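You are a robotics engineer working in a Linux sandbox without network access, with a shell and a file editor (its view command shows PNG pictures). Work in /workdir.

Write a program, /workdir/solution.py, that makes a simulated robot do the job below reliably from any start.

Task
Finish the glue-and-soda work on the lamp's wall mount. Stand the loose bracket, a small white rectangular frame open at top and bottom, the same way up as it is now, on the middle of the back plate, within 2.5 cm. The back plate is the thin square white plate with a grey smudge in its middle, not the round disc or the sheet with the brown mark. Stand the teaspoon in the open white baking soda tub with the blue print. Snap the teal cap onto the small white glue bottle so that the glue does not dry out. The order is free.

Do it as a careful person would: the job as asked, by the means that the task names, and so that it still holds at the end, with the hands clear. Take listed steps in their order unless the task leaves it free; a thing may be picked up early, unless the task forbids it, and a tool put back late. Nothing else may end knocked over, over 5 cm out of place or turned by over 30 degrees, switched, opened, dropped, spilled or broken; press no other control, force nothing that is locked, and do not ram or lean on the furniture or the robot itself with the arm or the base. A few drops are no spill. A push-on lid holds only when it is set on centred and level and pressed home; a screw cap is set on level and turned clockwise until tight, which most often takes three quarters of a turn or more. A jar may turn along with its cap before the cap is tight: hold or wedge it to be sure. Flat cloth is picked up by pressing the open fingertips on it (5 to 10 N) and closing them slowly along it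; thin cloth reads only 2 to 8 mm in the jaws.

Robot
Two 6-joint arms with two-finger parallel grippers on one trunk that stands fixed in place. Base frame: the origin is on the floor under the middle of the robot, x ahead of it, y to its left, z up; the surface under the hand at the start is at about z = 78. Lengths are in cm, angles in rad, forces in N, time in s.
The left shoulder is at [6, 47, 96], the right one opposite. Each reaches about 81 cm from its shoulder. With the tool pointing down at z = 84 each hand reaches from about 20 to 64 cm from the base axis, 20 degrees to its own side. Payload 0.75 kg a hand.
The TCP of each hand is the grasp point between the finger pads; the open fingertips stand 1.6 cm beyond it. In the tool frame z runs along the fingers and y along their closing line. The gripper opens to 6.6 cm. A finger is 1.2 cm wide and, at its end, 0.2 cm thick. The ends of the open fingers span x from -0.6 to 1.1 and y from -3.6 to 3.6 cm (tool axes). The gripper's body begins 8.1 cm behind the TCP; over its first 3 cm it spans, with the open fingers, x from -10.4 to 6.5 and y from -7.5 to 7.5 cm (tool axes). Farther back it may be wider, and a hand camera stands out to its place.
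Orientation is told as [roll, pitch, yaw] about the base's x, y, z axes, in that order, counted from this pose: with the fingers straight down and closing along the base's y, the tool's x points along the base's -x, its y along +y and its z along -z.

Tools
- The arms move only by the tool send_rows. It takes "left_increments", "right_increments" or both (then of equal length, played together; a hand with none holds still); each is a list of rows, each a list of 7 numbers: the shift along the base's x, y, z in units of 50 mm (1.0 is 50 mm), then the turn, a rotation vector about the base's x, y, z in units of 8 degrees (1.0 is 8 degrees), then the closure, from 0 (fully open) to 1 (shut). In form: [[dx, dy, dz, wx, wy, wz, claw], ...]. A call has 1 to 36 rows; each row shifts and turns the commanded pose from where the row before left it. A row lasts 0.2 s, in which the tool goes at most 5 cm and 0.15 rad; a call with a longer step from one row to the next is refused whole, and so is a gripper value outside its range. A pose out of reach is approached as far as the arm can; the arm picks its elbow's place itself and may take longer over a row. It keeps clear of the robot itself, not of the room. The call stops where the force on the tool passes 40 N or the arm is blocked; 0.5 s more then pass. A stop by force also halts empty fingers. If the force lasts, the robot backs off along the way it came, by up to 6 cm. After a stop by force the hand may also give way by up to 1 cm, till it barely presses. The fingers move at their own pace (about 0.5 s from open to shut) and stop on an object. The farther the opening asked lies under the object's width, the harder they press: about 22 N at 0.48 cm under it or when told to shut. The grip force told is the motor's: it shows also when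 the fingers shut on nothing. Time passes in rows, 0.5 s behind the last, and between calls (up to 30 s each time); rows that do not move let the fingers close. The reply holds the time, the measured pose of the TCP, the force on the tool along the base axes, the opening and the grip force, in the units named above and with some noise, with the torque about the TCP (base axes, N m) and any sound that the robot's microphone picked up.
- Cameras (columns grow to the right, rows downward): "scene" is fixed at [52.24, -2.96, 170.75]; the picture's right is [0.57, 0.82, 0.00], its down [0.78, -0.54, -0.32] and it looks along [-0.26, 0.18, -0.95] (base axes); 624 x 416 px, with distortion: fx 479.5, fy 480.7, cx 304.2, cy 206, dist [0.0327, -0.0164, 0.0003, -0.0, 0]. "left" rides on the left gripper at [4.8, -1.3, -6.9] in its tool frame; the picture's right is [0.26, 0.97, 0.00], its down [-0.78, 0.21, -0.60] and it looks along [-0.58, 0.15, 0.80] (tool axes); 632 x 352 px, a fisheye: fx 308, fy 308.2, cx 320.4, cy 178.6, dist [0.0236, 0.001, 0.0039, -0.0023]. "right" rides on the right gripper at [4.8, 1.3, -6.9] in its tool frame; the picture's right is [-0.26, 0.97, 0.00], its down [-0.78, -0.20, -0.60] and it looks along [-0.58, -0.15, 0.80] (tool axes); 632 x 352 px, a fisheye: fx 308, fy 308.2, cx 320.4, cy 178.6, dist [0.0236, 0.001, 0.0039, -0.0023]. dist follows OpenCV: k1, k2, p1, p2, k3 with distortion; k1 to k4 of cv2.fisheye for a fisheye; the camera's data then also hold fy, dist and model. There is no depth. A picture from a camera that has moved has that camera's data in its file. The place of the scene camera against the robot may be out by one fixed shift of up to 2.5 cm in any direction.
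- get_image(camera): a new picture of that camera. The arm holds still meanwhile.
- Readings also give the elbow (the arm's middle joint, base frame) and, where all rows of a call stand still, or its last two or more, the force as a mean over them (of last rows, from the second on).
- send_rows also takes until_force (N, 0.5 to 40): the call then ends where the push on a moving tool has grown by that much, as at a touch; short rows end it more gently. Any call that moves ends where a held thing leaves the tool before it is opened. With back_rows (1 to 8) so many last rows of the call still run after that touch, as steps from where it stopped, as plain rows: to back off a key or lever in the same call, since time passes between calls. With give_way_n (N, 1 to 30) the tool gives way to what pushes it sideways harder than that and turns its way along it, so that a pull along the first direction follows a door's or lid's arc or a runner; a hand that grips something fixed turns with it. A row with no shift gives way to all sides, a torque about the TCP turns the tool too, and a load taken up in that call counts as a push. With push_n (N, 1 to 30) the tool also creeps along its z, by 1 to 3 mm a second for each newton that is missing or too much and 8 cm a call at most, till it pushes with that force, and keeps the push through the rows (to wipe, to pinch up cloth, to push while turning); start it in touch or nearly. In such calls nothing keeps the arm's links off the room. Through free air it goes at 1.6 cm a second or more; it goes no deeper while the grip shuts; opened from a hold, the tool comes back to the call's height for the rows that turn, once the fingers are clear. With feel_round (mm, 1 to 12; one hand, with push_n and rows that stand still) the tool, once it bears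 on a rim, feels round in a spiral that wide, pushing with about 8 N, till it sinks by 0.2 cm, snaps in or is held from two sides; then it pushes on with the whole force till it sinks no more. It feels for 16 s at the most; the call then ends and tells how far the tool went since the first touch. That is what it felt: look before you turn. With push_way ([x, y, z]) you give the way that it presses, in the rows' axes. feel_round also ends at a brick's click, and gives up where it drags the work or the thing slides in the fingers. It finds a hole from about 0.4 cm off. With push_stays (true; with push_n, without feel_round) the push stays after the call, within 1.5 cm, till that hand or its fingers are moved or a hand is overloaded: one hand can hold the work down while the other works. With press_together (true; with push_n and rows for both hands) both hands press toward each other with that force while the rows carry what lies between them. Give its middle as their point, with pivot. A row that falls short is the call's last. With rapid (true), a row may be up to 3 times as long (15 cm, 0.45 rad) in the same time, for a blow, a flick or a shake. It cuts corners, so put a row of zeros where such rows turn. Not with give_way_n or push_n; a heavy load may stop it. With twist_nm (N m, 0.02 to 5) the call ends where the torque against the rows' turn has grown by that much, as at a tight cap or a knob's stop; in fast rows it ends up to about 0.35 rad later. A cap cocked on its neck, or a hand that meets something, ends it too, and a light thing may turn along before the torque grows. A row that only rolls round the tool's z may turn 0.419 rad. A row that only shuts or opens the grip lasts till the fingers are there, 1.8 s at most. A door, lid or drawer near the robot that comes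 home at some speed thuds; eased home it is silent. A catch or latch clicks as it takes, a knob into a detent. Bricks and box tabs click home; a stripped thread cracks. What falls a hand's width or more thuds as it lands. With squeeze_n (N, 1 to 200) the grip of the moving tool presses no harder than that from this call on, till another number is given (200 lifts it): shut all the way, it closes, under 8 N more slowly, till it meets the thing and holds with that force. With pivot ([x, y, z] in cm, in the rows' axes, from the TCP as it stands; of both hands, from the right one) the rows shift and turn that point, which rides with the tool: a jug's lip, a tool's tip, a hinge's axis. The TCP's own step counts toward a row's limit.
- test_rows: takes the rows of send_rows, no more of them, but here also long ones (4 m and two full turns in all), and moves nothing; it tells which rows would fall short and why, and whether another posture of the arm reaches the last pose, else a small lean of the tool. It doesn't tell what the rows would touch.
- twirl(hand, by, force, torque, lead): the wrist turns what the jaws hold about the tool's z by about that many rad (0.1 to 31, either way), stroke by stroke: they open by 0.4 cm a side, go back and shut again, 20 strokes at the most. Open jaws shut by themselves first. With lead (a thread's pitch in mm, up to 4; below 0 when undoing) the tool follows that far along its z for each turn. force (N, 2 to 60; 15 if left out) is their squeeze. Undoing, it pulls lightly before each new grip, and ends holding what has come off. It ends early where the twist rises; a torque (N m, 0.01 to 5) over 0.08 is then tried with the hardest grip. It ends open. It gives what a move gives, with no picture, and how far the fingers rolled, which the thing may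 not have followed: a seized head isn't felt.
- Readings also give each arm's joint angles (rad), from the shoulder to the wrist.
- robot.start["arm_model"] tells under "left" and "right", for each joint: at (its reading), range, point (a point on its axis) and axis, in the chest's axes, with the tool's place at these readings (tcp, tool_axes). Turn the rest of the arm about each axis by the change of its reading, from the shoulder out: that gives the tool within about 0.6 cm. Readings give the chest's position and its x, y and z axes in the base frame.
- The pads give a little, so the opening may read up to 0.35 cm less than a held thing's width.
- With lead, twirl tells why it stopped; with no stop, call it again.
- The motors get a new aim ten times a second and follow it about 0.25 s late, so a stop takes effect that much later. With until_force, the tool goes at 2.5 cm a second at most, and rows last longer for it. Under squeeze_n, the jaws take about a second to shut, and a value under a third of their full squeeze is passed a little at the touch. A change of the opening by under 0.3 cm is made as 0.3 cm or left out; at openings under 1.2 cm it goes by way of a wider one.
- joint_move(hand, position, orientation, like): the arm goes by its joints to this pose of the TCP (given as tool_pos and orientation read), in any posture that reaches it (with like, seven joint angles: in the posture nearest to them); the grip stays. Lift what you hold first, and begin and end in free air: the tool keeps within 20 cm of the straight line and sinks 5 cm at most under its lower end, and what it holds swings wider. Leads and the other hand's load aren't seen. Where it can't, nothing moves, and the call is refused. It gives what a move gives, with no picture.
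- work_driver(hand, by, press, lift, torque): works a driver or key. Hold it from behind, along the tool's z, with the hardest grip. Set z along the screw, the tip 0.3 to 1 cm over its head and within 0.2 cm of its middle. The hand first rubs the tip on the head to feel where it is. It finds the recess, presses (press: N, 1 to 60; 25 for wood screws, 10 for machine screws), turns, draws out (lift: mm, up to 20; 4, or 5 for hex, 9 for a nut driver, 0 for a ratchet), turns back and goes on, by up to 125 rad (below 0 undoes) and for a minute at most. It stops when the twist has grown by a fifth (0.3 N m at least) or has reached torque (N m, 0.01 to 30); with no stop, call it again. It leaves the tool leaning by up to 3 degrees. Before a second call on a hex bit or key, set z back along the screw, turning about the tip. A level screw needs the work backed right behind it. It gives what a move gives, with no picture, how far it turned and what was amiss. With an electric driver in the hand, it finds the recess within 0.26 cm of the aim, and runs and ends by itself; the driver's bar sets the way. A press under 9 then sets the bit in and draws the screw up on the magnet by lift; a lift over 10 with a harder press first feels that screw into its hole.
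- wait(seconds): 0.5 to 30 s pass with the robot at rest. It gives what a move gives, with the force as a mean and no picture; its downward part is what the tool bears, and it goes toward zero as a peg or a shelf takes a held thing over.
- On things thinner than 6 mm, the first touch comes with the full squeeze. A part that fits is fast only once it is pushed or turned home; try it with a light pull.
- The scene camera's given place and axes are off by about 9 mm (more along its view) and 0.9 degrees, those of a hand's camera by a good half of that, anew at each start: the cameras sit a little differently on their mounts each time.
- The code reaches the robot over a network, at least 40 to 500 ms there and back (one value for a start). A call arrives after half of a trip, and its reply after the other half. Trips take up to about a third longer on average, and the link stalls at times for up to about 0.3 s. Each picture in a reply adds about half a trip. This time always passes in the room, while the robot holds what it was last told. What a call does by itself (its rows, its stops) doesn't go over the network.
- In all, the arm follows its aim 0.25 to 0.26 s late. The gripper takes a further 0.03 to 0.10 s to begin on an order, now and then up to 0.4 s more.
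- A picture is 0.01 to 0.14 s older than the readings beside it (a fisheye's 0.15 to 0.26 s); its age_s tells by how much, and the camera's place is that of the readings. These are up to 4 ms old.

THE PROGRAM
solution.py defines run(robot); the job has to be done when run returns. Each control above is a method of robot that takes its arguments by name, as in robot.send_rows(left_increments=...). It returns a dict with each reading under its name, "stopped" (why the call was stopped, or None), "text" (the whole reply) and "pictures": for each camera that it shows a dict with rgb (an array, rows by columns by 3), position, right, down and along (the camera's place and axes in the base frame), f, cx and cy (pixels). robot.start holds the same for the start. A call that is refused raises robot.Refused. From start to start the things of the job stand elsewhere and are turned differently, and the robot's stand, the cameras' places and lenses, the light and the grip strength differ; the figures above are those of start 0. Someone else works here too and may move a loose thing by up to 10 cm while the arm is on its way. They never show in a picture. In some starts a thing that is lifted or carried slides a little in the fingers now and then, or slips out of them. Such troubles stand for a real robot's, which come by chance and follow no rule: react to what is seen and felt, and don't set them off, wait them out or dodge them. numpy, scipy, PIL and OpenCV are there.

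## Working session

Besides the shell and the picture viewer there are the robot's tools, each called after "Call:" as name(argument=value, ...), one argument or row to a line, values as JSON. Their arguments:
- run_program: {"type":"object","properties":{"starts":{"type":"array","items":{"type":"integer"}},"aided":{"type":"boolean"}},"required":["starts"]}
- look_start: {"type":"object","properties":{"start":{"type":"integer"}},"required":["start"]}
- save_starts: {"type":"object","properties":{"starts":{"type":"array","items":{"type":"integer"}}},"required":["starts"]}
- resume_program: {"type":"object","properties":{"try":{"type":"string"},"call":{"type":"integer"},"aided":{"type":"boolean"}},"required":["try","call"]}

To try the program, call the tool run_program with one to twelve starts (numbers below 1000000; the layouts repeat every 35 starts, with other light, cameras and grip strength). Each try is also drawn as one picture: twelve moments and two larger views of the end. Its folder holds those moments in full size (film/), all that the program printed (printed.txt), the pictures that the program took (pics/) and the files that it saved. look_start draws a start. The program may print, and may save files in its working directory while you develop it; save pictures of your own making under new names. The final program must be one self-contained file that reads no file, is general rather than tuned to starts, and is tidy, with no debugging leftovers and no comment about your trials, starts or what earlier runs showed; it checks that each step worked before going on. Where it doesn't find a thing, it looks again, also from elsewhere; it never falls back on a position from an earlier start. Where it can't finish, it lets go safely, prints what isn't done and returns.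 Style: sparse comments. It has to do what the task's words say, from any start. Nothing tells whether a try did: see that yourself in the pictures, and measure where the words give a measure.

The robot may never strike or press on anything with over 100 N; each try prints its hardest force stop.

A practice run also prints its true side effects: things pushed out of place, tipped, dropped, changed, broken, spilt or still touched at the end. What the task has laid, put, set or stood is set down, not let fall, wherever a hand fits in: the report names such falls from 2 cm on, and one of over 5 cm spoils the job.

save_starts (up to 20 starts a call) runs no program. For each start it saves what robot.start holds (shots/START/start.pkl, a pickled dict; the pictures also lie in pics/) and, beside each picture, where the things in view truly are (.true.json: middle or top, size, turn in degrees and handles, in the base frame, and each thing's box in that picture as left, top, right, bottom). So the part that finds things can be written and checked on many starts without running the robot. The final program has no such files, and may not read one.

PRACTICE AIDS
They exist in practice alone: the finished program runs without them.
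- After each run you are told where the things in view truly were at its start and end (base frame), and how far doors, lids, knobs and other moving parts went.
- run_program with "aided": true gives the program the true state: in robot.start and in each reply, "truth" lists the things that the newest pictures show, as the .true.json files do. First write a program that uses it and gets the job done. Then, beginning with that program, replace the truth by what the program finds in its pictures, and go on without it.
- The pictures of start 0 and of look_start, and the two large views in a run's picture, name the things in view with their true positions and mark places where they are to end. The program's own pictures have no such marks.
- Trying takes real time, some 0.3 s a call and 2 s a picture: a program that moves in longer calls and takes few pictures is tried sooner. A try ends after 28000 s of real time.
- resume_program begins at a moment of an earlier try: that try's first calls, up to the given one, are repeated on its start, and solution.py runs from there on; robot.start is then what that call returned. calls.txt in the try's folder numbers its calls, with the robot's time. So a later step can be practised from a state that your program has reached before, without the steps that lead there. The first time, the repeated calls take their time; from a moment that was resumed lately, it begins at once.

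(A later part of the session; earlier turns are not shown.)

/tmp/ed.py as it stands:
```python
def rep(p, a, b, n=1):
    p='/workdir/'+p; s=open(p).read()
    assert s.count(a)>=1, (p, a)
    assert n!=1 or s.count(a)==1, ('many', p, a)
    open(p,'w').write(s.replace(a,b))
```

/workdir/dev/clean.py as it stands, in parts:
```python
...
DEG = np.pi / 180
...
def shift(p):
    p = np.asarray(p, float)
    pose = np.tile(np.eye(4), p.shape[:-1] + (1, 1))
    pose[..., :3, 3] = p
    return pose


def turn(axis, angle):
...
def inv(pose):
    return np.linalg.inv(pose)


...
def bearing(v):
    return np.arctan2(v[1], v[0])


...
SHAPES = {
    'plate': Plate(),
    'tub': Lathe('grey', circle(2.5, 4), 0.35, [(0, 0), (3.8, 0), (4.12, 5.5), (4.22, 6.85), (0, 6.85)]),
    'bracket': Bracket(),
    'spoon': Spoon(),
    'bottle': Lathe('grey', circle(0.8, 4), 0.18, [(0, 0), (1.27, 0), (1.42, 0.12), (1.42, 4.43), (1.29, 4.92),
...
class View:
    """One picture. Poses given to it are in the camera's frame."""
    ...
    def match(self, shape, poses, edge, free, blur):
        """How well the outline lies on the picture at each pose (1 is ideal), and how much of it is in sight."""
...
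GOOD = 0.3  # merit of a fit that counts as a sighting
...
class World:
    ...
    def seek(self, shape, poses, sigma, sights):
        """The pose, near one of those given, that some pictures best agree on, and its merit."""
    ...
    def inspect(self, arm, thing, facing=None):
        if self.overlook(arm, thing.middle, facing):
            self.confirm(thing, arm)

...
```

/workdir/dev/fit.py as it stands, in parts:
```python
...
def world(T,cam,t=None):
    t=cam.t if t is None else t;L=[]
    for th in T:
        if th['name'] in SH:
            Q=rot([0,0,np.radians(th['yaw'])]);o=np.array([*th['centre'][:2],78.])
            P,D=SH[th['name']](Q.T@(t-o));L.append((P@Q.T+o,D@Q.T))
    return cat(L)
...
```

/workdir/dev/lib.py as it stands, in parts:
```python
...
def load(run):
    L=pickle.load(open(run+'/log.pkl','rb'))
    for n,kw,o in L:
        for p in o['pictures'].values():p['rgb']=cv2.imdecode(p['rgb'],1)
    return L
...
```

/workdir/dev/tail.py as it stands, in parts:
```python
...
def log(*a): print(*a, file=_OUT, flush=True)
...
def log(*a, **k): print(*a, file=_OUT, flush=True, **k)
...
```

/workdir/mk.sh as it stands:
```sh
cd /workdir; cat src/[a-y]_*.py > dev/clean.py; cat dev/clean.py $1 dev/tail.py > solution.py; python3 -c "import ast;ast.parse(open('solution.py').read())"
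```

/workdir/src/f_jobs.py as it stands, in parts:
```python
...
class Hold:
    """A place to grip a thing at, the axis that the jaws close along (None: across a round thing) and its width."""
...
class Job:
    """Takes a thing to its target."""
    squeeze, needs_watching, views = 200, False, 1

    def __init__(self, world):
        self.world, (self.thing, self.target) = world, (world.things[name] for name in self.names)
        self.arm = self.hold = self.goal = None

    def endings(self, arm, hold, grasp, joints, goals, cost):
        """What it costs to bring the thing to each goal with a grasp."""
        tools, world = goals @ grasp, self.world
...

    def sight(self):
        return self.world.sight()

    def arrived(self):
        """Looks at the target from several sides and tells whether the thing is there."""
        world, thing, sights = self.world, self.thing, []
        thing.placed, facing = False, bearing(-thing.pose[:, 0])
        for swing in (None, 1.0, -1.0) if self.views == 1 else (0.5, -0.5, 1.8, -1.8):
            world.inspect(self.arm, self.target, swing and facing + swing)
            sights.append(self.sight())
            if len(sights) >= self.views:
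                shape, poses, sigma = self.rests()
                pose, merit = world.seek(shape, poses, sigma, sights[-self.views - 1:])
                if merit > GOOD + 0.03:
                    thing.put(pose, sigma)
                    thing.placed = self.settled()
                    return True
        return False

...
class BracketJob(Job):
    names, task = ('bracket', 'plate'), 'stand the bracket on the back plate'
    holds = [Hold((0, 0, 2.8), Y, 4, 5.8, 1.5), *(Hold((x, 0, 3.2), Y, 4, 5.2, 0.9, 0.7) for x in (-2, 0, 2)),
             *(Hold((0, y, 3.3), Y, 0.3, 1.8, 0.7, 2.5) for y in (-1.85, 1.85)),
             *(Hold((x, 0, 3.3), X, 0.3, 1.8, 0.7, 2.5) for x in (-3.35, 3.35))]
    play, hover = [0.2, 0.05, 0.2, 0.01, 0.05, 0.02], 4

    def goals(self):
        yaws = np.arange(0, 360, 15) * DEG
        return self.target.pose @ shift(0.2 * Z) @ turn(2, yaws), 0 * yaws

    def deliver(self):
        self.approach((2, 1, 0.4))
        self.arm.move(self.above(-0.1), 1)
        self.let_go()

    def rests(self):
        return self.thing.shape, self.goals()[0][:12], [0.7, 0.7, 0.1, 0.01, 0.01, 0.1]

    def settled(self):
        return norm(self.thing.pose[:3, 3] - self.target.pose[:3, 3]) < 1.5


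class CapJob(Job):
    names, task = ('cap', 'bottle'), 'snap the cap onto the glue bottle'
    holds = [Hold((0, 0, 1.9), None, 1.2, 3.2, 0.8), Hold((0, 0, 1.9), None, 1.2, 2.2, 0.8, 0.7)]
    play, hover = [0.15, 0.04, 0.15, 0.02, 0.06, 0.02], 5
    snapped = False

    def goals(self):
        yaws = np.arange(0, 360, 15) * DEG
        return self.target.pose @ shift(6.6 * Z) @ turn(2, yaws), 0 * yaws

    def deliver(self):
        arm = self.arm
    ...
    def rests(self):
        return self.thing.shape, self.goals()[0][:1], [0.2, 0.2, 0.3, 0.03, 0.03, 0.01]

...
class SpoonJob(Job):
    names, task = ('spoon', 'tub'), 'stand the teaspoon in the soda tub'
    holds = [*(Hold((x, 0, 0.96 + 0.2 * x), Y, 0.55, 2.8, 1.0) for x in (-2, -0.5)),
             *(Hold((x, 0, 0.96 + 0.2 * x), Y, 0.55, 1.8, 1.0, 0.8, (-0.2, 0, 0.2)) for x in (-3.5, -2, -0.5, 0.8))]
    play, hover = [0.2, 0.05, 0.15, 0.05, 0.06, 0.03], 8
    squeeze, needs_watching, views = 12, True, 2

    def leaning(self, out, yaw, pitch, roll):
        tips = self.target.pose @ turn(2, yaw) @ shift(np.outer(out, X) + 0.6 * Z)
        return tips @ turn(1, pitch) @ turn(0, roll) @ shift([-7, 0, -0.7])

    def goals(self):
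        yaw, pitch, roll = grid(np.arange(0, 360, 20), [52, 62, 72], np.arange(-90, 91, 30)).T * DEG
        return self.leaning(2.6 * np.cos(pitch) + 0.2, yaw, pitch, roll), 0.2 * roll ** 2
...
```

```bash
cd /workdir && cat /tmp/ed.py; cat dev/tail.py; cat dev/rep.py; ls runs | tail -30; ls
```

```text
def rep(p, a, b, n=1):
    p='/workdir/'+p; s=open(p).read()
    assert s.count(a)>=1, (p, a)
    assert n!=1 or s.count(a)==1, ('many', p, a)
    open(p,'w').write(s.replace(a,b))


# ---- development tail ----
import pickle as _pk, time as _time, traceback as _tb
np.set_printoptions(precision=2, suppress=True, linewidth=220)
_OUT = open('out.txt', 'w')
_LOG = []
_NAMES = {'plate':'back plate','tub':'soda tub','bracket':'bracket box','bottle':'instant glue bottle','cap':'glue cap','spoon':'teaspoon'}
def log(*a): print(*a, file=_OUT, flush=True)
class _Rec:
    def __init__(s, r):
        s.r = r; s.start = r.start; s.Refused = r.Refused; s.n = 0; s.truth = {}; s.note('start', {}, r.start)
    def note(s, name, kw, out):
        o = dict(out); o['pictures'] = {c: {**p, 'rgb': cv2.imencode('.webp', p['rgb'], [cv2.IMWRITE_WEBP_QUALITY, 101])[1]} for c, p in out.get('pictures', {}).items()}
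        _LOG.append((name, kw, o))
        if out.get('pictures'): s.truth = {t['name']: t for t in out.get('truth') or []}
    def __getattr__(s, name):
        def call(**kw):
            out = getattr(s.r, name)(**kw); s.n += 1; s.note(name, kw, out); s.last = out
            return out
        return call
_FITS = []; _LASTFIT = {}
def _wrap(cls, name, after):
    f = getattr(cls, name)
    def g(self, *a, **k):
        out = f(self, *a, **k); after(self, out, *a, **k); return out
    setattr(cls, name, g)
def _tr(v, fit, shape, *a):
    if fit: _LASTFIT[shape] = fit
_wrap(View, 'track', _tr)
_wrap(World, 'shoot', lambda w, *a: (_LASTFIT.clear(), _M.clear(), setattr(w.view, 'n', _R.n), _CAMS.__setitem__(_R.n, None)))
_CAMS = {}
def _centre(t): return apply(t.pose, (t.shape.hull.min(0) + t.shape.hull.max(0))[None] / 2)[0]
def _look(w, found, arm=None, d=None):
    o = ''
    for t in w.known():
        f = _LASTFIT.get(t.shape)
        if f and (f.seen > .25 or t.holder): o += f" {'+' if found.get(t, 0) > GOOD else '-' if t in found else '?'}{t.name[:3]}{'H' * bool(t.holder)} {f.merit:.2f}/{f.seen:.1f}/{f.surprise:.0f}"
    _CAMS[_R.n] = (w.camera()[0], {t.name: t.pose for t in w.known()}, np.packbits(w.mask() > 0))
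    log(f'#{_R.n} LOOK', arm.side if arm else 'scene', o)
    _FITS.append((_R.n, [(t.name, found.get(t, 0) > GOOD, inv(w.camera()[0]) @ t.pose, _LASTFIT.get(t.shape)) for t in w.known()]))
    for t in w.things.values():
        T = _R.truth.get(_NAMES[t.name])
        if T and t.holder:
            j = {'cap': 'bottle', 'spoon': 'tub', 'bracket': 'plate'}[t.name]; U = _R.truth.get(_NAMES[j])
            log('      held', t.name, 'est', _centre(t), 'tilt', round(np.arccos(t.pose[2, 2]) / DEG, 1), 'true', T['centre'], T['tilt'], *(['| relerr', _centre(t) - _centre(w.things[j]) - np.subtract(T['centre'], U['centre']), 'true', np.subtract(T['centre'], U['centre']).round(1), 'tgt tilt', U['tilt']] if U else []))
        elif T:
            old = _WAS.get(t.name)
            if old is not None and not old[2] and (norm(np.subtract(T['centre'], old[0])) > .35 or abs(T['tilt'] - old[1]) > 4): log('      TRUE MOVE', t.name, old[:2], '->', T['centre'], T['tilt'], 'hand', *[a.pose[:3, 3] for a in w.arms if a is w.viewer])
        if T: _WAS[t.name] = (T['centre'], T['tilt'], bool(t.holder) and 1)
_WAS = {}; _SEEKS = []; _M = {}
import sys as _sys
_put = Thing.put
def _p(t, *a):
    _M['merit'] = _sys._getframe(1).f_locals.get('merit', 0); _put(t, *a)
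Thing.put = _p
def _seek(w, out, shape, poses, sigma, sights):
    name = next((t.name for t in w.things.values() if t.shape is shape), 'spoon'); ok = out[1] > GOOD + .03
    h = SHAPES[name].hull
    log('SEEK', name, ok, len(sights), round(out[1], 2), apply(out[0], (h.min(0) + h.max(0))[None] / 2)[0], (_R.truth.get(_NAMES[name]) or {}).get('centre'))
    _FITS.append((_R.n, [(t.name, ok, inv(w.camera()[0]) @ (out[0] if t.name == name else t.pose), None if t.name == name else _LASTFIT.get(t.shape)) for t in w.things.values()]))
_wrap(SpoonJob, 'mind_roll', lambda j, o: o and log('ROLLED', j.arm.width))
_wrap(World, 'seek', _seek)
_ms = World.mind_shift
def _slide(w, t):
    c = w.belief.cov.trace(); _ms(w, t)
    if w.belief.cov.trace() > c + 1e-6: log('      SLIDE' if t.holder else '      NUDGE', t.name)
World.mind_shift = _slide
_wrap(World, 'look', _look)
def _play(a, ok, steps, *r, **k):
    x = {k: v for k, v in a.reply.items() if not k.startswith(('left', 'right', 'chest', 'text', 'truth', 'pict', 'stopped', 'time', 'stops so')) or 'reach' in k}
    log(f'#{_R.n} {a.side[0]} n={len(np.reshape(steps, (-1, 6)))}', a.pose[:3, 3], 'w', a.width, 'F', a.force, a.reply['stopped'] or '', x or '', end=' ')
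    log() if not getattr(a, 'goal', 0) else None
def log(*a, **k): print(*a, file=_OUT, flush=True, **k)
_wrap(Arm, 'play', _play)
_f = Arm.follow
def _follow(a, route, *r, **k):
    a.goal = 1
    try: out = _f(a, route, *r, **k)
    finally: a.goal = 0
    g = a.links(route[-1])[2] @ motion(a.belief[a.side, 'drift'])
    log('err', a.pose[:3, 3] - g[:3, 3], round(norm(twist_of(inv(g) @ a.pose)[3:]) / DEG, 1)); return out
Arm.follow = _follow
_wrap(World, 'hunt', lambda w, ok, t, *a: log('HUNT', t.name, not t.lost and t.pose[:3, 3], (_R.truth.get(_NAMES[t.name]) or {}).get('centre')))
_wrap(Job, 'plan', lambda j, o: log('PLAN', j.thing.name, o[0].side, 'hold', j.holds.index(o[1]), o[0].solve(j.thing.pose @ o[2]), 'tool z', (j.thing.pose @ o[2])[:3, 2], 'x', (j.thing.pose @ o[2])[:3, 0]))
_wrap(Job, 'approach', lambda j, o, h: log('AIM', j.thing.name, j.arm.solve(j.above(0)), 'tool z', j.above(0)[:3, 2], 'x', j.above(0)[:3, 0]))
_wrap(Job, 'relay', lambda j, i, stops, c: log('RELAY', j.thing.name, stops[i][:3, 3], round(bearing(stops[i][:, 0]) / DEG)))
_cp = CapJob.press
def _press(j, seat):
    log('PRESS'); n = _R.n; out = _cp(j, seat); log('PRESSED', j.snapped, 'steps', _R.n - n - 1, 'F', np.round([o[j.arm.side + '_ft_force'][2] for _, _, o in _LOG[n + 1:]]).astype(int), 'off', difference(j.arm.pose, seat)[:3])
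    return out
CapJob.press = _press
_si = Setback.__init__
Setback.__init__ = lambda s, m: (log(f'\nSETBACK #{_R.n}', m), _si(s, m))[1]
_run = run
def run(robot):
    global _R
    _R = _Rec(robot); t0 = _time.process_time()
    try: _run(_R)
    except Exception: log(_tb.format_exc()); print(_tb.format_exc()[-600:])
    log('cpu', round(_time.process_time() - t0), 'calls', _R.n)
    _pk.dump(_CAMS, open('cams.pkl', 'wb')); _pk.dump(_LOG, open('log.pkl', 'wb')); _pk.dump([(n, [(a, b, c, f and (f.pose, f.merit, f.seen)) for a, b, c, f in L]) for n, L in _FITS], open('fits.pkl', 'wb'))
import sys,glob,re
# short report of a batch: rep.py 008 [pattern]
pat=sys.argv[2] if len(sys.argv)>2 else 'SETBACK|ROLLED|TRUE MOVE|SLIDE|NUDGE|PRESSED|SEEK (spoon|.*False)|RELAY|Traceback|Error|^cpu|stopped|reach'
for d in sorted(glob.glob(f'/workdir/runs/{sys.argv[1]}*'),key=lambda d:int(d.split('start')[-1].split('_')[0])):
    print('==',d.split('/')[-1]);n=''
    for l in open(d+'/out.txt'):
        m=re.match(r'#\d+',l)
        if m:n=m.group()
        if re.search(pat,l):print('' if m else n,re.sub(r'\s+',' ',l.strip())[:190])
010_start11
010_start12
010_start13
010_start4
010_start7
010_start8
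011_start14
011_start15
011_start16
011_start17
011_start18
011_start19
011_start20
011_start21
011_start22
011_start23
012_start15
013_start15
014_start14
014_start15
014_start19
014_start20
014_start24
014_start27
014_start28
014_start34
015_start15
015_start24
015_start27
015_start8
dev
mk.sh
pics
runs
shots
solution.py
src
start0
```

```bash
cd /workdir && for n in bracket cap spoon; do echo $n; grep -h "^SEEK $n" runs/01[0-4]*/out.txt | awk '{print $5}' | sort -n | tr '\n' ' '; echo; done; grep -H "^SEEK bracket" runs/01[0-4]*/out.txt | awk '$5<0.37' | cut -c1-140 | head -30
```

```text
bracket
0.3 0.31 0.31 0.32 0.33 0.33 0.33 0.33 0.33 0.33 0.34 0.34 0.34 0.35 0.35 0.35 0.35 0.35 0.35 0.35 0.35 0.35 0.35 0.36 0.36 0.37 0.37 0.37 0.38 0.38 0.38 0.38 0.38 0.39 0.39 0.39 0.39 0.4 0.4 0.41 0.41 0.41 0.41 0.42 0.43 0.43 0.43 0.43 0.44 0.44 0.48 0.49 0.49 0.49 0.5 0.51 
cap
0.0 0.34 0.68 0.7 0.71 0.72 0.72 0.72 0.72 0.72 0.73 0.73 0.73 0.74 0.74 0.74 0.74 0.74 0.75 0.75 0.75 0.76 0.76 0.76 0.76 0.77 0.77 0.77 0.77 0.77 0.77 0.77 0.77 0.77 0.78 0.78 0.78 0.78 0.78 0.79 0.79 0.79 0.79 0.79 0.8 0.81 0.81 0.81 0.82 0.83 0.83 0.83 0.84 0.84 0.84 0.84 0.84 0.84 0.85 0.85 0.85 0.85 0.85 0.85 0.85 0.87 0.87 
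spoon
0.05 0.34 0.36 0.39 0.49 0.5 0.5 0.51 0.51 0.52 0.53 0.53 0.53 0.54 0.57 0.57 0.57 0.57 0.57 0.57 0.58 0.59 0.61 0.62 0.63 
runs/010_start11/out.txt:SEEK bracket True 1 0.34 [43.58 32.45 80.2 ] [44.4, 32.1, 80.2]
runs/010_start12/out.txt:SEEK bracket True 1 0.33 [38.14 22.9  80.16] [39.1, 22.6, 80.2]
runs/010_start7/out.txt:SEEK bracket True 1 0.33 [50.39 25.07 80.22] [50.2, 25.2, 80.2]
runs/010_start7/out.txt:SEEK bracket True 1 0.35 [50.3  25.07 80.21] [50.2, 25.2, 80.2]
runs/011_start15/out.txt:SEEK bracket True 1 0.35 [37.8  18.14 80.19] [37.8, 17.7, 80.2]
runs/011_start16/out.txt:SEEK bracket False 1 0.31 [46.87 21.74 80.19] [47.0, 21.4, 80.2]
runs/011_start16/out.txt:SEEK bracket True 2 0.35 [46.85 21.7  80.2 ] [47.0, 21.4, 80.2]
runs/011_start17/out.txt:SEEK bracket True 1 0.36 [41.28 25.44 80.23] [40.6, 25.9, 80.2]
runs/011_start19/out.txt:SEEK bracket True 1 0.33 [45.94 24.84 80.23] [45.5, 25.4, 80.2]
runs/011_start20/out.txt:SEEK bracket True 1 0.35 [37.17 29.58 80.22] [38.4, 28.8, 80.2]
runs/011_start20/out.txt:SEEK bracket False 1 0.33 [37.09 29.48 80.19] [38.4, 28.8, 80.2]
runs/011_start20/out.txt:SEEK bracket False 2 0.31 [37.09 29.48 80.2 ] [38.4, 28.8, 80.2]
runs/011_start20/out.txt:SEEK bracket True 2 0.34 [37.12 29.53 80.19] [38.4, 28.8, 80.2]
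runs/011_start22/out.txt:SEEK bracket True 1 0.33 [42.04 29.03 80.19] [42.1, 29.3, 80.2]
runs/011_start23/out.txt:SEEK bracket True 1 0.35 [45.69 30.81 80.21] [45.3, 31.1, 80.2]
runs/011_start23/out.txt:SEEK bracket False 1 0.33 [45.61 30.56 80.21] [45.3, 31.1, 80.2]
runs/011_start23/out.txt:SEEK bracket False 2 0.32 [45.61 30.56 80.21] [45.3, 31.1, 80.2]
runs/014_start15/out.txt:SEEK bracket True 1 0.34 [38.13 18.11 80.19] [38.0, 17.6, 80.2]
runs/014_start19/out.txt:SEEK bracket False 1 0.3 [46.04 25.26 80.2 ] [45.4, 25.6, 80.2]
runs/014_start20/out.txt:SEEK bracket True 1 0.35 [37.52 29.54 80.21] [38.6, 28.7, 80.2]
runs/014_start20/out.txt:SEEK bracket True 1 0.36 [37.47 29.47 80.2 ] [38.6, 28.7, 80.2]
runs/014_start24/out.txt:SEEK bracket True 1 0.35 [46.24 14.14 80.19] [45.6, 13.9, 80.2]
runs/014_start24/out.txt:SEEK bracket True 1 0.35 [46.1  13.95 80.19] [45.6, 13.9, 80.2]
runs/014_start34/out.txt:SEEK bracket True 1 0.35 [42.35 15.8  80.2 ] [42.3, 15.1, 80.2]
runs/014_start34/out.txt:SEEK bracket True 1 0.35 [42.3  15.62 80.2 ] [42.3, 15.1, 80.2]
```

```bash
cd /workdir && cat dev/t_tub.py; cat dev/pv.py; ls dev
```

```text
import sys,re
sys.path.insert(0,'/workdir/dev')
from lib import *
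HANDLE=Spoon(int(sys.argv[1]))
def leaning(out,yaw,pitch,roll):
    return turn(2,yaw)@shift(np.outer(out,X)+0.6*Z)@turn(1,pitch)@turn(0,roll)@shift([-7,0,-0.7])
yaw,pitch,roll=grid(np.arange(0,360,5),[43,50,58,68],[0,180]).T*DEG
POSES=leaning(6.3/np.tan(pitch)-3.9,yaw,pitch,roll)
def sight(L,C,n):
    p=dict(list(L[n][2]['pictures'].values())[0]);p['rgb']=cv2.imdecode(p['rgb'],1);v=View(p)
    cam,poses,m=C[n];free=np.unpackbits(m)[:v.free.size].reshape(v.free.shape).astype(np.float32)
    eye=inv(cam)@poses['tub']
    own=np.vstack([SHAPES['tub'].outline(inv(eye)[:3,3])[:,:3],circle(4.1,6.85,80)])
    for u in v.project(apply(eye,own)):cv2.circle(free,tuple(np.round(u).astype(int)),4,0,-1)
    return v,eye,free
def seek(shape,poses,sigma,sights):
    spread=np.diag(sigma)**2;options=[]
    def full(eye,pose):
        P=eye@pose;return ramp(norm(np.cross(P[:3,0],unit(P[:3,3]))),0.2,0.5)
    scores=[sum(v.match(shape,eye@pose,shape.outline(inv(eye@pose)[:3,3]),free,3)[0]*full(eye,pose) for v,eye,free in sights) for pose in poses]
    for pose in poses[np.argsort(scores)[-8:]]:
        fits=[v.track(shape,eye@pose,spread,free) for v,eye,free in sights]
        merits=sorted(fit.merit*full(s[1],pose) if fit else 0 for fit,s in zip(fits,sights))
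        options.append((np.mean(merits[-2:]),merits,pose))
    return max(options,key=lambda o:o[0])
for d in sorted(glob.glob('/workdir/runs/009*')):
    L=pickle.load(open(d+'/log.pkl','rb'));C=pickle.load(open(d+'/cams.pkl','rb'))
    pos,neg=[],[]
    for l in open(d+'/out.txt'):
        m=re.match(r'#(\d+) LOOK (left|right).*\+tub ([\d.]+)/(1.0|0.9)',l)
        if m and 'spoH' not in l and float(m.group(3))>.5:
            n=int(m.group(1));T={t['name']:t for t in L[n][2]['truth']}
            inn='teaspoon' in T and T['teaspoon']['centre'][2]>82
            (pos if inn else neg).append((n,T))
    o=d[-10:]
    for name,S in (('pos',pos[:2]),('neg',neg[:2]),('neg',neg[2:4]),('neg',neg[-2:])):
        if len(S)<2:continue
        me,ms,pose=seek(HANDLE,POSES,[0.3,0.3,0.3,0.25,0.05,0.05],[sight(L,C,n) for n,_ in S])
        o+=f' | {name} {[n for n,_ in S]} {me:.2f} {np.round(ms,2)}'
        if name=='pos':
            T=S[0][1];tub=C[S[0][0]][1]['tub'];o+=f" d={norm((apply(tub@pose,np.array([[0,0,.7]]))[0]-tub[:3,3])[:2]-np.subtract(T['teaspoon']['centre'],T['soda tub']['centre'])[:2]):.1f}"
    print(o)
import sys
sys.path.insert(0,'/workdir/dev')
from lib import *
# usage: pv.py run out cols scale n1 n2 ... ; draws fitted outlines (green found / red not)
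RUNS={}
run0=sys.argv[1];out=sys.argv[2];cols=int(sys.argv[3]);sc=float(sys.argv[4]);ns=[a for a in sys.argv[5:]]
ims=[]
for a in ns:
    run=run0
    if '/' in a:run=run0+a.split('/')[0];a=a.split('/')[1]
    if run not in RUNS:RUNS={run:(pickle.load(open(run+'/log.pkl','rb')),dict(pickle.load(open(run+'/fits.pkl','rb'))))}
    L,F=RUNS[run]
    n=int(a.split(':')[0]);name=a.split(':')[1] if ':' in a else None
    while not L[n][2]['pictures']:n+=1
    p=dict(list(L[n][2]['pictures'].values())[0]);p['rgb']=cv2.imdecode(p['rgb'],1);v=View(p)
    im=p['rgb'].copy()
    if name:
        t=[t for t in F[n] if t[0]==name][0];e=SHAPES[name].outline(inv(t[2])[:3,3]);uv=v.project(apply(t[2],e[:,:3]))
        ex=[]
        if t[3]:e2=SHAPES[name].outline(inv(t[3][0])[:3,3]);ex=[v.project(apply(t[3][0],e2[::2,:3]))]
        im=crop(im,uv,int(sc),ex);ims.append(label(im,f'{n} {name} {t[3][1] if t[3] else 0:.2f}'));continue
    for nm,ok,pose,f in F.get(n,[]):
        e=SHAPES[nm].outline(inv(pose)[:3,3]);P=apply(pose,e[::2,:3])
        if len(P) and P[:,2].min()>0:
            for u in v.project(P):
                if 0<=u[0]<im.shape[1]-1 and 0<=u[1]<im.shape[0]-1: im[int(u[1]+.5),int(u[0]+.5)]=(0,255,0) if ok else (255,0,0)
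    ims.append(label(im,str(n)))
mont(ims,cols,out,sc if sc<10 else 1)
an.py
cal.py
clean.py
collect.py
dq.py
exp_spoon.py
fing.py
fit.py
geo.py
gt.pkl
gt.py
gt2.py
hunt.pkl
k2.py
kin.py
lib.py
m1.png
m2.png
mont.py
pv.py
rep.py
shape.py
show.py
slips.py
src_v1
src_v2
t_hunt.py
t_hunt2.py
t_plan.py
t_track.py
t_tub.py
tab.py
tail.py
x_holds.py
x_nopress.py
```

```bash
cd /workdir && python3 - <<'E'
import sys; sys.path.insert(0,'/tmp')
from ed import rep
rep('src/f_jobs.py',"holds = [*(Hold((x, 0, 0.96 + 0.2 * x), Y, 0.55, 2.8, 1.0) for x in (-2, -0.5)),","holds = [*(Hold((x, 0, 0.96 + 0.2 * x), Y, 0.55, 2.8, 1.0, 0.3 * abs(x + 0.3)) for x in (-2, -0.5, 0.3)),")
rep('src/f_jobs.py',"1.8, 1.0, 0.8, (-0.2, 0, 0.2)) for x in (-3.5, -2, -0.5, 0.8))]","1.8, 1.0, 1.0, (-0.2, 0, 0.2)) for x in (-3.5, -2, -0.5, 0.8))]")
E
sh mk.sh
cat > dev/t_neg.py <<'E'
import sys,re
sys.path.insert(0,'/workdir/dev')
from lib import *
def sight(L,C,n):
    p=dict(list(L[n][2]['pictures'].values())[0]);p['rgb']=cv2.imdecode(p['rgb'],1);v=View(p)
    cam,poses,m=C[n];free=np.unpackbits(m)[:v.free.size].reshape(v.free.shape).astype(np.float32)
    return v,inv(cam),free
for d in sorted(glob.glob('/workdir/runs/01[14]*')):
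    L=pickle.load(open(d+'/log.pkl','rb'));C=pickle.load(open(d+'/cams.pkl','rb'))
    o=d[-11:]
    for nm,key,shape,sigma in (('plate','pla','bracket',[0.7,0.7,0.1,0.01,0.01,0.1]),('bottle','bot','cap',[0.2,0.2,0.3,0.03,0.03,0.01])):
        neg=[]
        for l in open(d+'/out.txt'):
            if shape[:3]+'H' in l:break
            m=re.match(r'#(\d+) LOOK (left|right).*\+'+key+r' ([\d.]+)/(1.0|0.9)',l)
            if m:neg.append(int(m.group(1)))
        o+=' | '+nm
        for n in neg[-3:]:
            T=C[n][1][nm]
            poses=T@shift(0.2*Z)@turn(2,np.arange(0,180,15)*DEG) if nm=='plate' else (T@shift(6.6*Z))[None]
            o+=f' {World.seek(None,SHAPES[shape],poses,sigma,[sight(L,C,n)])[1]:.2f}'
    print(o)
E
time python3 dev/t_neg.py
```

```text
011_start14 | plate 0.19 0.26 0.11 | bottle 0.14 0.10 0.14
011_start15 | plate 0.20 0.08 0.00 | bottle 0.14 0.10 0.17
011_start16 | plate 0.12 0.12 0.20 | bottle 0.12
011_start17 | plate 0.23 0.15 0.15 | bottle 0.09 0.17
011_start18 | plate 0.15 0.10 0.23 | bottle 0.09 0.16
011_start19 | plate 0.15 0.11 0.07 | bottle 0.17 0.20 0.17
011_start20 | plate 0.17 0.14 0.15 | bottle 0.00 0.13
011_start21 | plate 0.16 0.19 0.25 | bottle 0.03 0.12 0.21
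011_start22 | plate 0.17 0.17 | bottle 0.09 0.09
011_start23 | plate 0.17 0.22 0.10 | bottle -0.03 0.10 0.06
014_start14 | plate 0.26 0.11 0.17 | bottle 0.16 0.14 0.16
014_start15 | plate 0.20 0.08 0.00 | bottle 0.20 0.09 0.18
014_start19 | plate 0.16 0.22 0.06 | bottle 0.13 0.12 0.12
014_start20 | plate 0.17 0.14 0.15 | bottle 0.15 0.15
014_start24 | plate 0.14 0.16 0.22 | bottle -0.00 0.19
014_start27 | plate 0.16 0.23 0.06 | bottle 0.11 0.16
014_start28 | plate 0.16 0.15 | bottle 0.08 0.18
014_start34 | plate 0.15 0.14 | bottle 0.19 0.08 0.14
real	0m24.757s
user	0m23.926s
sys	0m0.690s
```

```bash
cd /workdir && grep -H "SETBACK" runs/*/out.txt | sed 's/out.txt:SETBACK//' | cut -c6-150 | grep -v "^015" | tail -60; ls runs | wc -l; cat dev/slips.py | head -30
```

```text
009_start11/ #112 the spoon is not where it was expected
009_start11/ #133 the spoon is not where it was expected
009_start11/ #141 the spoon is not where it was expected
009_start11/ #149 the spoon is not where it was expected
009_start11/ #210 the spoon slipped out of the fingers
009_start2/ #20 the bracket is not where it was expected
009_start4/ #105 the spoon is not where it was expected
009_start4/ #129 the spoon slipped out of the fingers
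009_start7/ #20 the bracket is not where it was expected
009_start7/ #130 the spoon slipped out of the fingers
009_start7/ #155 the spoon slipped out of the fingers
009_start7/ #163 the spoon is not where it was expected
009_start7/ #169 the spoon is not where it was expected
009_start8/ #120 the spoon slipped out of the fingers
009_start8/ #145 the spoon slipped out of the fingers
009_start8/ #153 the spoon is not where it was expected
009_start8/ #159 the spoon is not where it was expected
009_start8/ #171 the spoon is not where it was expected
009_start8/ #177 the spoon is not where it was expected
009_start8/ #183 the spoon is not where it was expected
010_start11/ #20 the bracket is not where it was expected
010_start11/ #137 the spoon slipped out of the fingers
010_start13/ #20 the bracket is not where it was expected
011_start14/ #20 the bracket is not where it was expected
011_start14/ #136 the right arm was stopped: stopped in row 4 (right hand): the force on the tool passed its limit at 40 N (the readings are from
011_start14/ #140 the right arm was stopped: stopped in row 3 (right hand): the force on the tool passed its limit at 40 N (the readings are from
011_start14/ #143 the right arm was stopped: stopped in row 3 (right hand): the force on the tool passed its limit at 40 N (the readings are from
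011_start14/ #146 the right arm was stopped: stopped in row 3 (right hand): the force on the tool passed its limit at 40 N (the readings are from
011_start14/ #155 the right arm was stopped: stopped in row 4 (right hand): the force on the tool passed its limit at 40 N (the readings are from
011_start14/ #203 the right arm was stopped: stopped in row 8 (right hand): the arm was blocked; the commanded pose is now the measured one
011_start15/ #111 the spoon slipped out of the fingers
011_start15/ #133 the spoon slipped out of the fingers
011_start16/ #20 the bracket is not where it was expected
011_start17/ #20 the bracket is not where it was expected
011_start18/ #20 the bracket is not where it was expected
011_start19/ #109 the spoon is not where it was expected
011_start19/ #134 the spoon slipped out of the fingers
011_start19/ #157 the spoon slipped out of the fingers
011_start19/ #182 the spoon slipped out of the fingers
011_start20/ #89 the cap did not snap on
011_start20/ #113 the cap did not snap on
011_start20/ #142 the cap did not snap on
011_start20/ #206 the spoon slipped out of the fingers
011_start20/ #260 the bottle is not where it was expected
014_start14/ #20 the bracket is not where it was expected
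014_start14/ #92 the cap has not ended as it should
014_start15/ #87 the cap has not ended as it should
014_start19/ #68 the bottle is not where it was expected
014_start19/ #89 the cap has not ended as it should
014_start19/ #139 the spoon is not where it was expected
014_start20/ #90 the cap has not ended as it should
014_start24/ #89 the cap has not ended as it should
014_start24/ #132 the left arm was stopped: stopped in row 1 (right hand): the held thing left the tool; the commanded pose is now the measured o
014_start24/ #133 the spoon slipped out of the fingers
014_start27/ #81 the cap has not ended as it should
014_start27/ #125 the spoon is not where it was expected
014_start27/ #146 the spoon slipped out of the fingers
014_start28/ #88 the cap has not ended as it should
014_start34/ #79 the cap has not ended as it should
014_start34/ #143 the spoon has to be taken anew
63
import sys,glob,pickle,re
for d in sorted(glob.glob(f'/workdir/runs/{sys.argv[1]}*')):
    t=open(d+'/out.txt').read()
    ns=[int(m) for m in re.findall(r'SETBACK #(\d+) the \w+ slipped',t)]
    if not ns: continue
    L=pickle.load(open(d+'/log.pkl','rb'))
    for n in ns:
        name,kw,o=L[n]; side=[k for k in kw if 'incre' in k][0].split('_')[0]
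        print(d[-10:],n,len(kw[side+'_increments']),'stopped',o['stopped'],'heard',o.get('heard'),'w',o[side+'_width'],'gf',o[side+'_grasp_force'],o[side+'_tool_pos'])
        k=n-1
        while k>n-4:
            if side+'_width' in L[k][2]: print('     before',k,L[k][2][side+'_width'],L[k][2][side+'_grasp_force'],L[k][2][side+'_tool_pos'],L[k][2][side+'_orientation'])
            k-=1
```

```bash
cd /workdir && python3 - <<'E'
import sys; sys.path.insert(0,'/tmp')
from ed import rep
rep('src/f_jobs.py',"squeeze, needs_watching, views = 200, False, 1","squeeze, needs_watching = 200, False")
rep('src/f_jobs.py',"squeeze, needs_watching, views = 12, True, 2","squeeze, needs_watching = 12, True")
rep('src/f_jobs.py','''        thing.placed, facing = False, bearing(-thing.pose[:, 0])
        for swing in (None, 1.0, -1.0) if self.views == 1 else (0.5, -0.5, 1.8, -1.8):
            world.inspect(self.arm, self.target, swing and facing + swing)
            sights.append(self.sight())
            if len(sights) >= self.views:
                shape, poses, sigma = self.rests()
                pose, merit = world.seek(shape, poses, sigma, sights[-self.views - 1:])
                if merit > GOOD + 0.03:
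''','''        thing.placed, facing = False, self.facing()
        for swing in (0.5, -0.5, 1.8, -1.8):
            world.inspect(self.arm, self.target, facing + swing)
            sights.append(self.sight())
            if len(sights) > 1:
                shape, poses, sigma = self.rests()
                pose, merit = world.seek(shape, poses, sigma, sights[-3:])
                if merit > self.least:
''')
rep('src/f_jobs.py','''    def sight(self):
        return self.world.sight()
''','''    def facing(self):
        return bearing(self.target.middle - self.arm.shoulder)

    def sight(self):
        return self.world.sight()
''')
rep('src/f_jobs.py','''    def sight(self):
        """Leaves''','''    def facing(self):
        return bearing(-self.thing.pose[:, 0])

    def sight(self):
        """Leaves''')
rep('src/f_jobs.py',"play, hover = [0.2, 0.05, 0.2, 0.01, 0.05, 0.02], 4","play, hover, least = [0.2, 0.05, 0.2, 0.01, 0.05, 0.02], 4, 0.27")
rep('src/f_jobs.py',"play, hover = [0.15, 0.04, 0.15, 0.02, 0.06, 0.02], 5","play, hover, least = [0.15, 0.04, 0.15, 0.02, 0.06, 0.02], 5, 0.4")
rep('src/f_jobs.py',"play, hover = [0.2, 0.05, 0.15, 0.05, 0.06, 0.03], 8","play, hover, least = [0.2, 0.05, 0.15, 0.05, 0.06, 0.03], 8, 0.32")
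rep('dev/tail.py',"ok = out[1] > GOOD + .03","ok = out[1] > {'bracket': .27, 'cap': .4}.get(name, .32)")
E
sh mk.sh; grep -H "^SEEK cap" runs/01[0-4]*/out.txt | awk '$5<0.5' | cut -c1-140; grep -H "^SEEK spoon" runs/01[0-4]*/out.txt | awk '$5<0.45' | cut -c1-140
```

```text
runs/011_start22/out.txt:SEEK cap False 1 0.0 [ 27.55 -18.74  86.  ] [27.4, -18.8, 86.0]
runs/011_start22/out.txt:SEEK cap True 2 0.34 [ 27.5  -18.83  86.02] [27.4, -18.8, 86.0]
runs/010_start11/out.txt:SEEK spoon True 2 0.39 [50.45 -2.89 83.6 ] [50.9, -3.3, 84.0]
runs/011_start14/out.txt:SEEK spoon True 2 0.36 [61.74  4.77 83.37] [63.1, 5.6, 84.1]
runs/011_start19/out.txt:SEEK spoon False 1 0.05 [ 34.38 -13.38  81.87] [34.6, -13.0, 81.1]
runs/014_start14/out.txt:SEEK spoon True 2 0.34 [56.78  2.08 84.1 ] [58.6, 5.5, 83.7]
```

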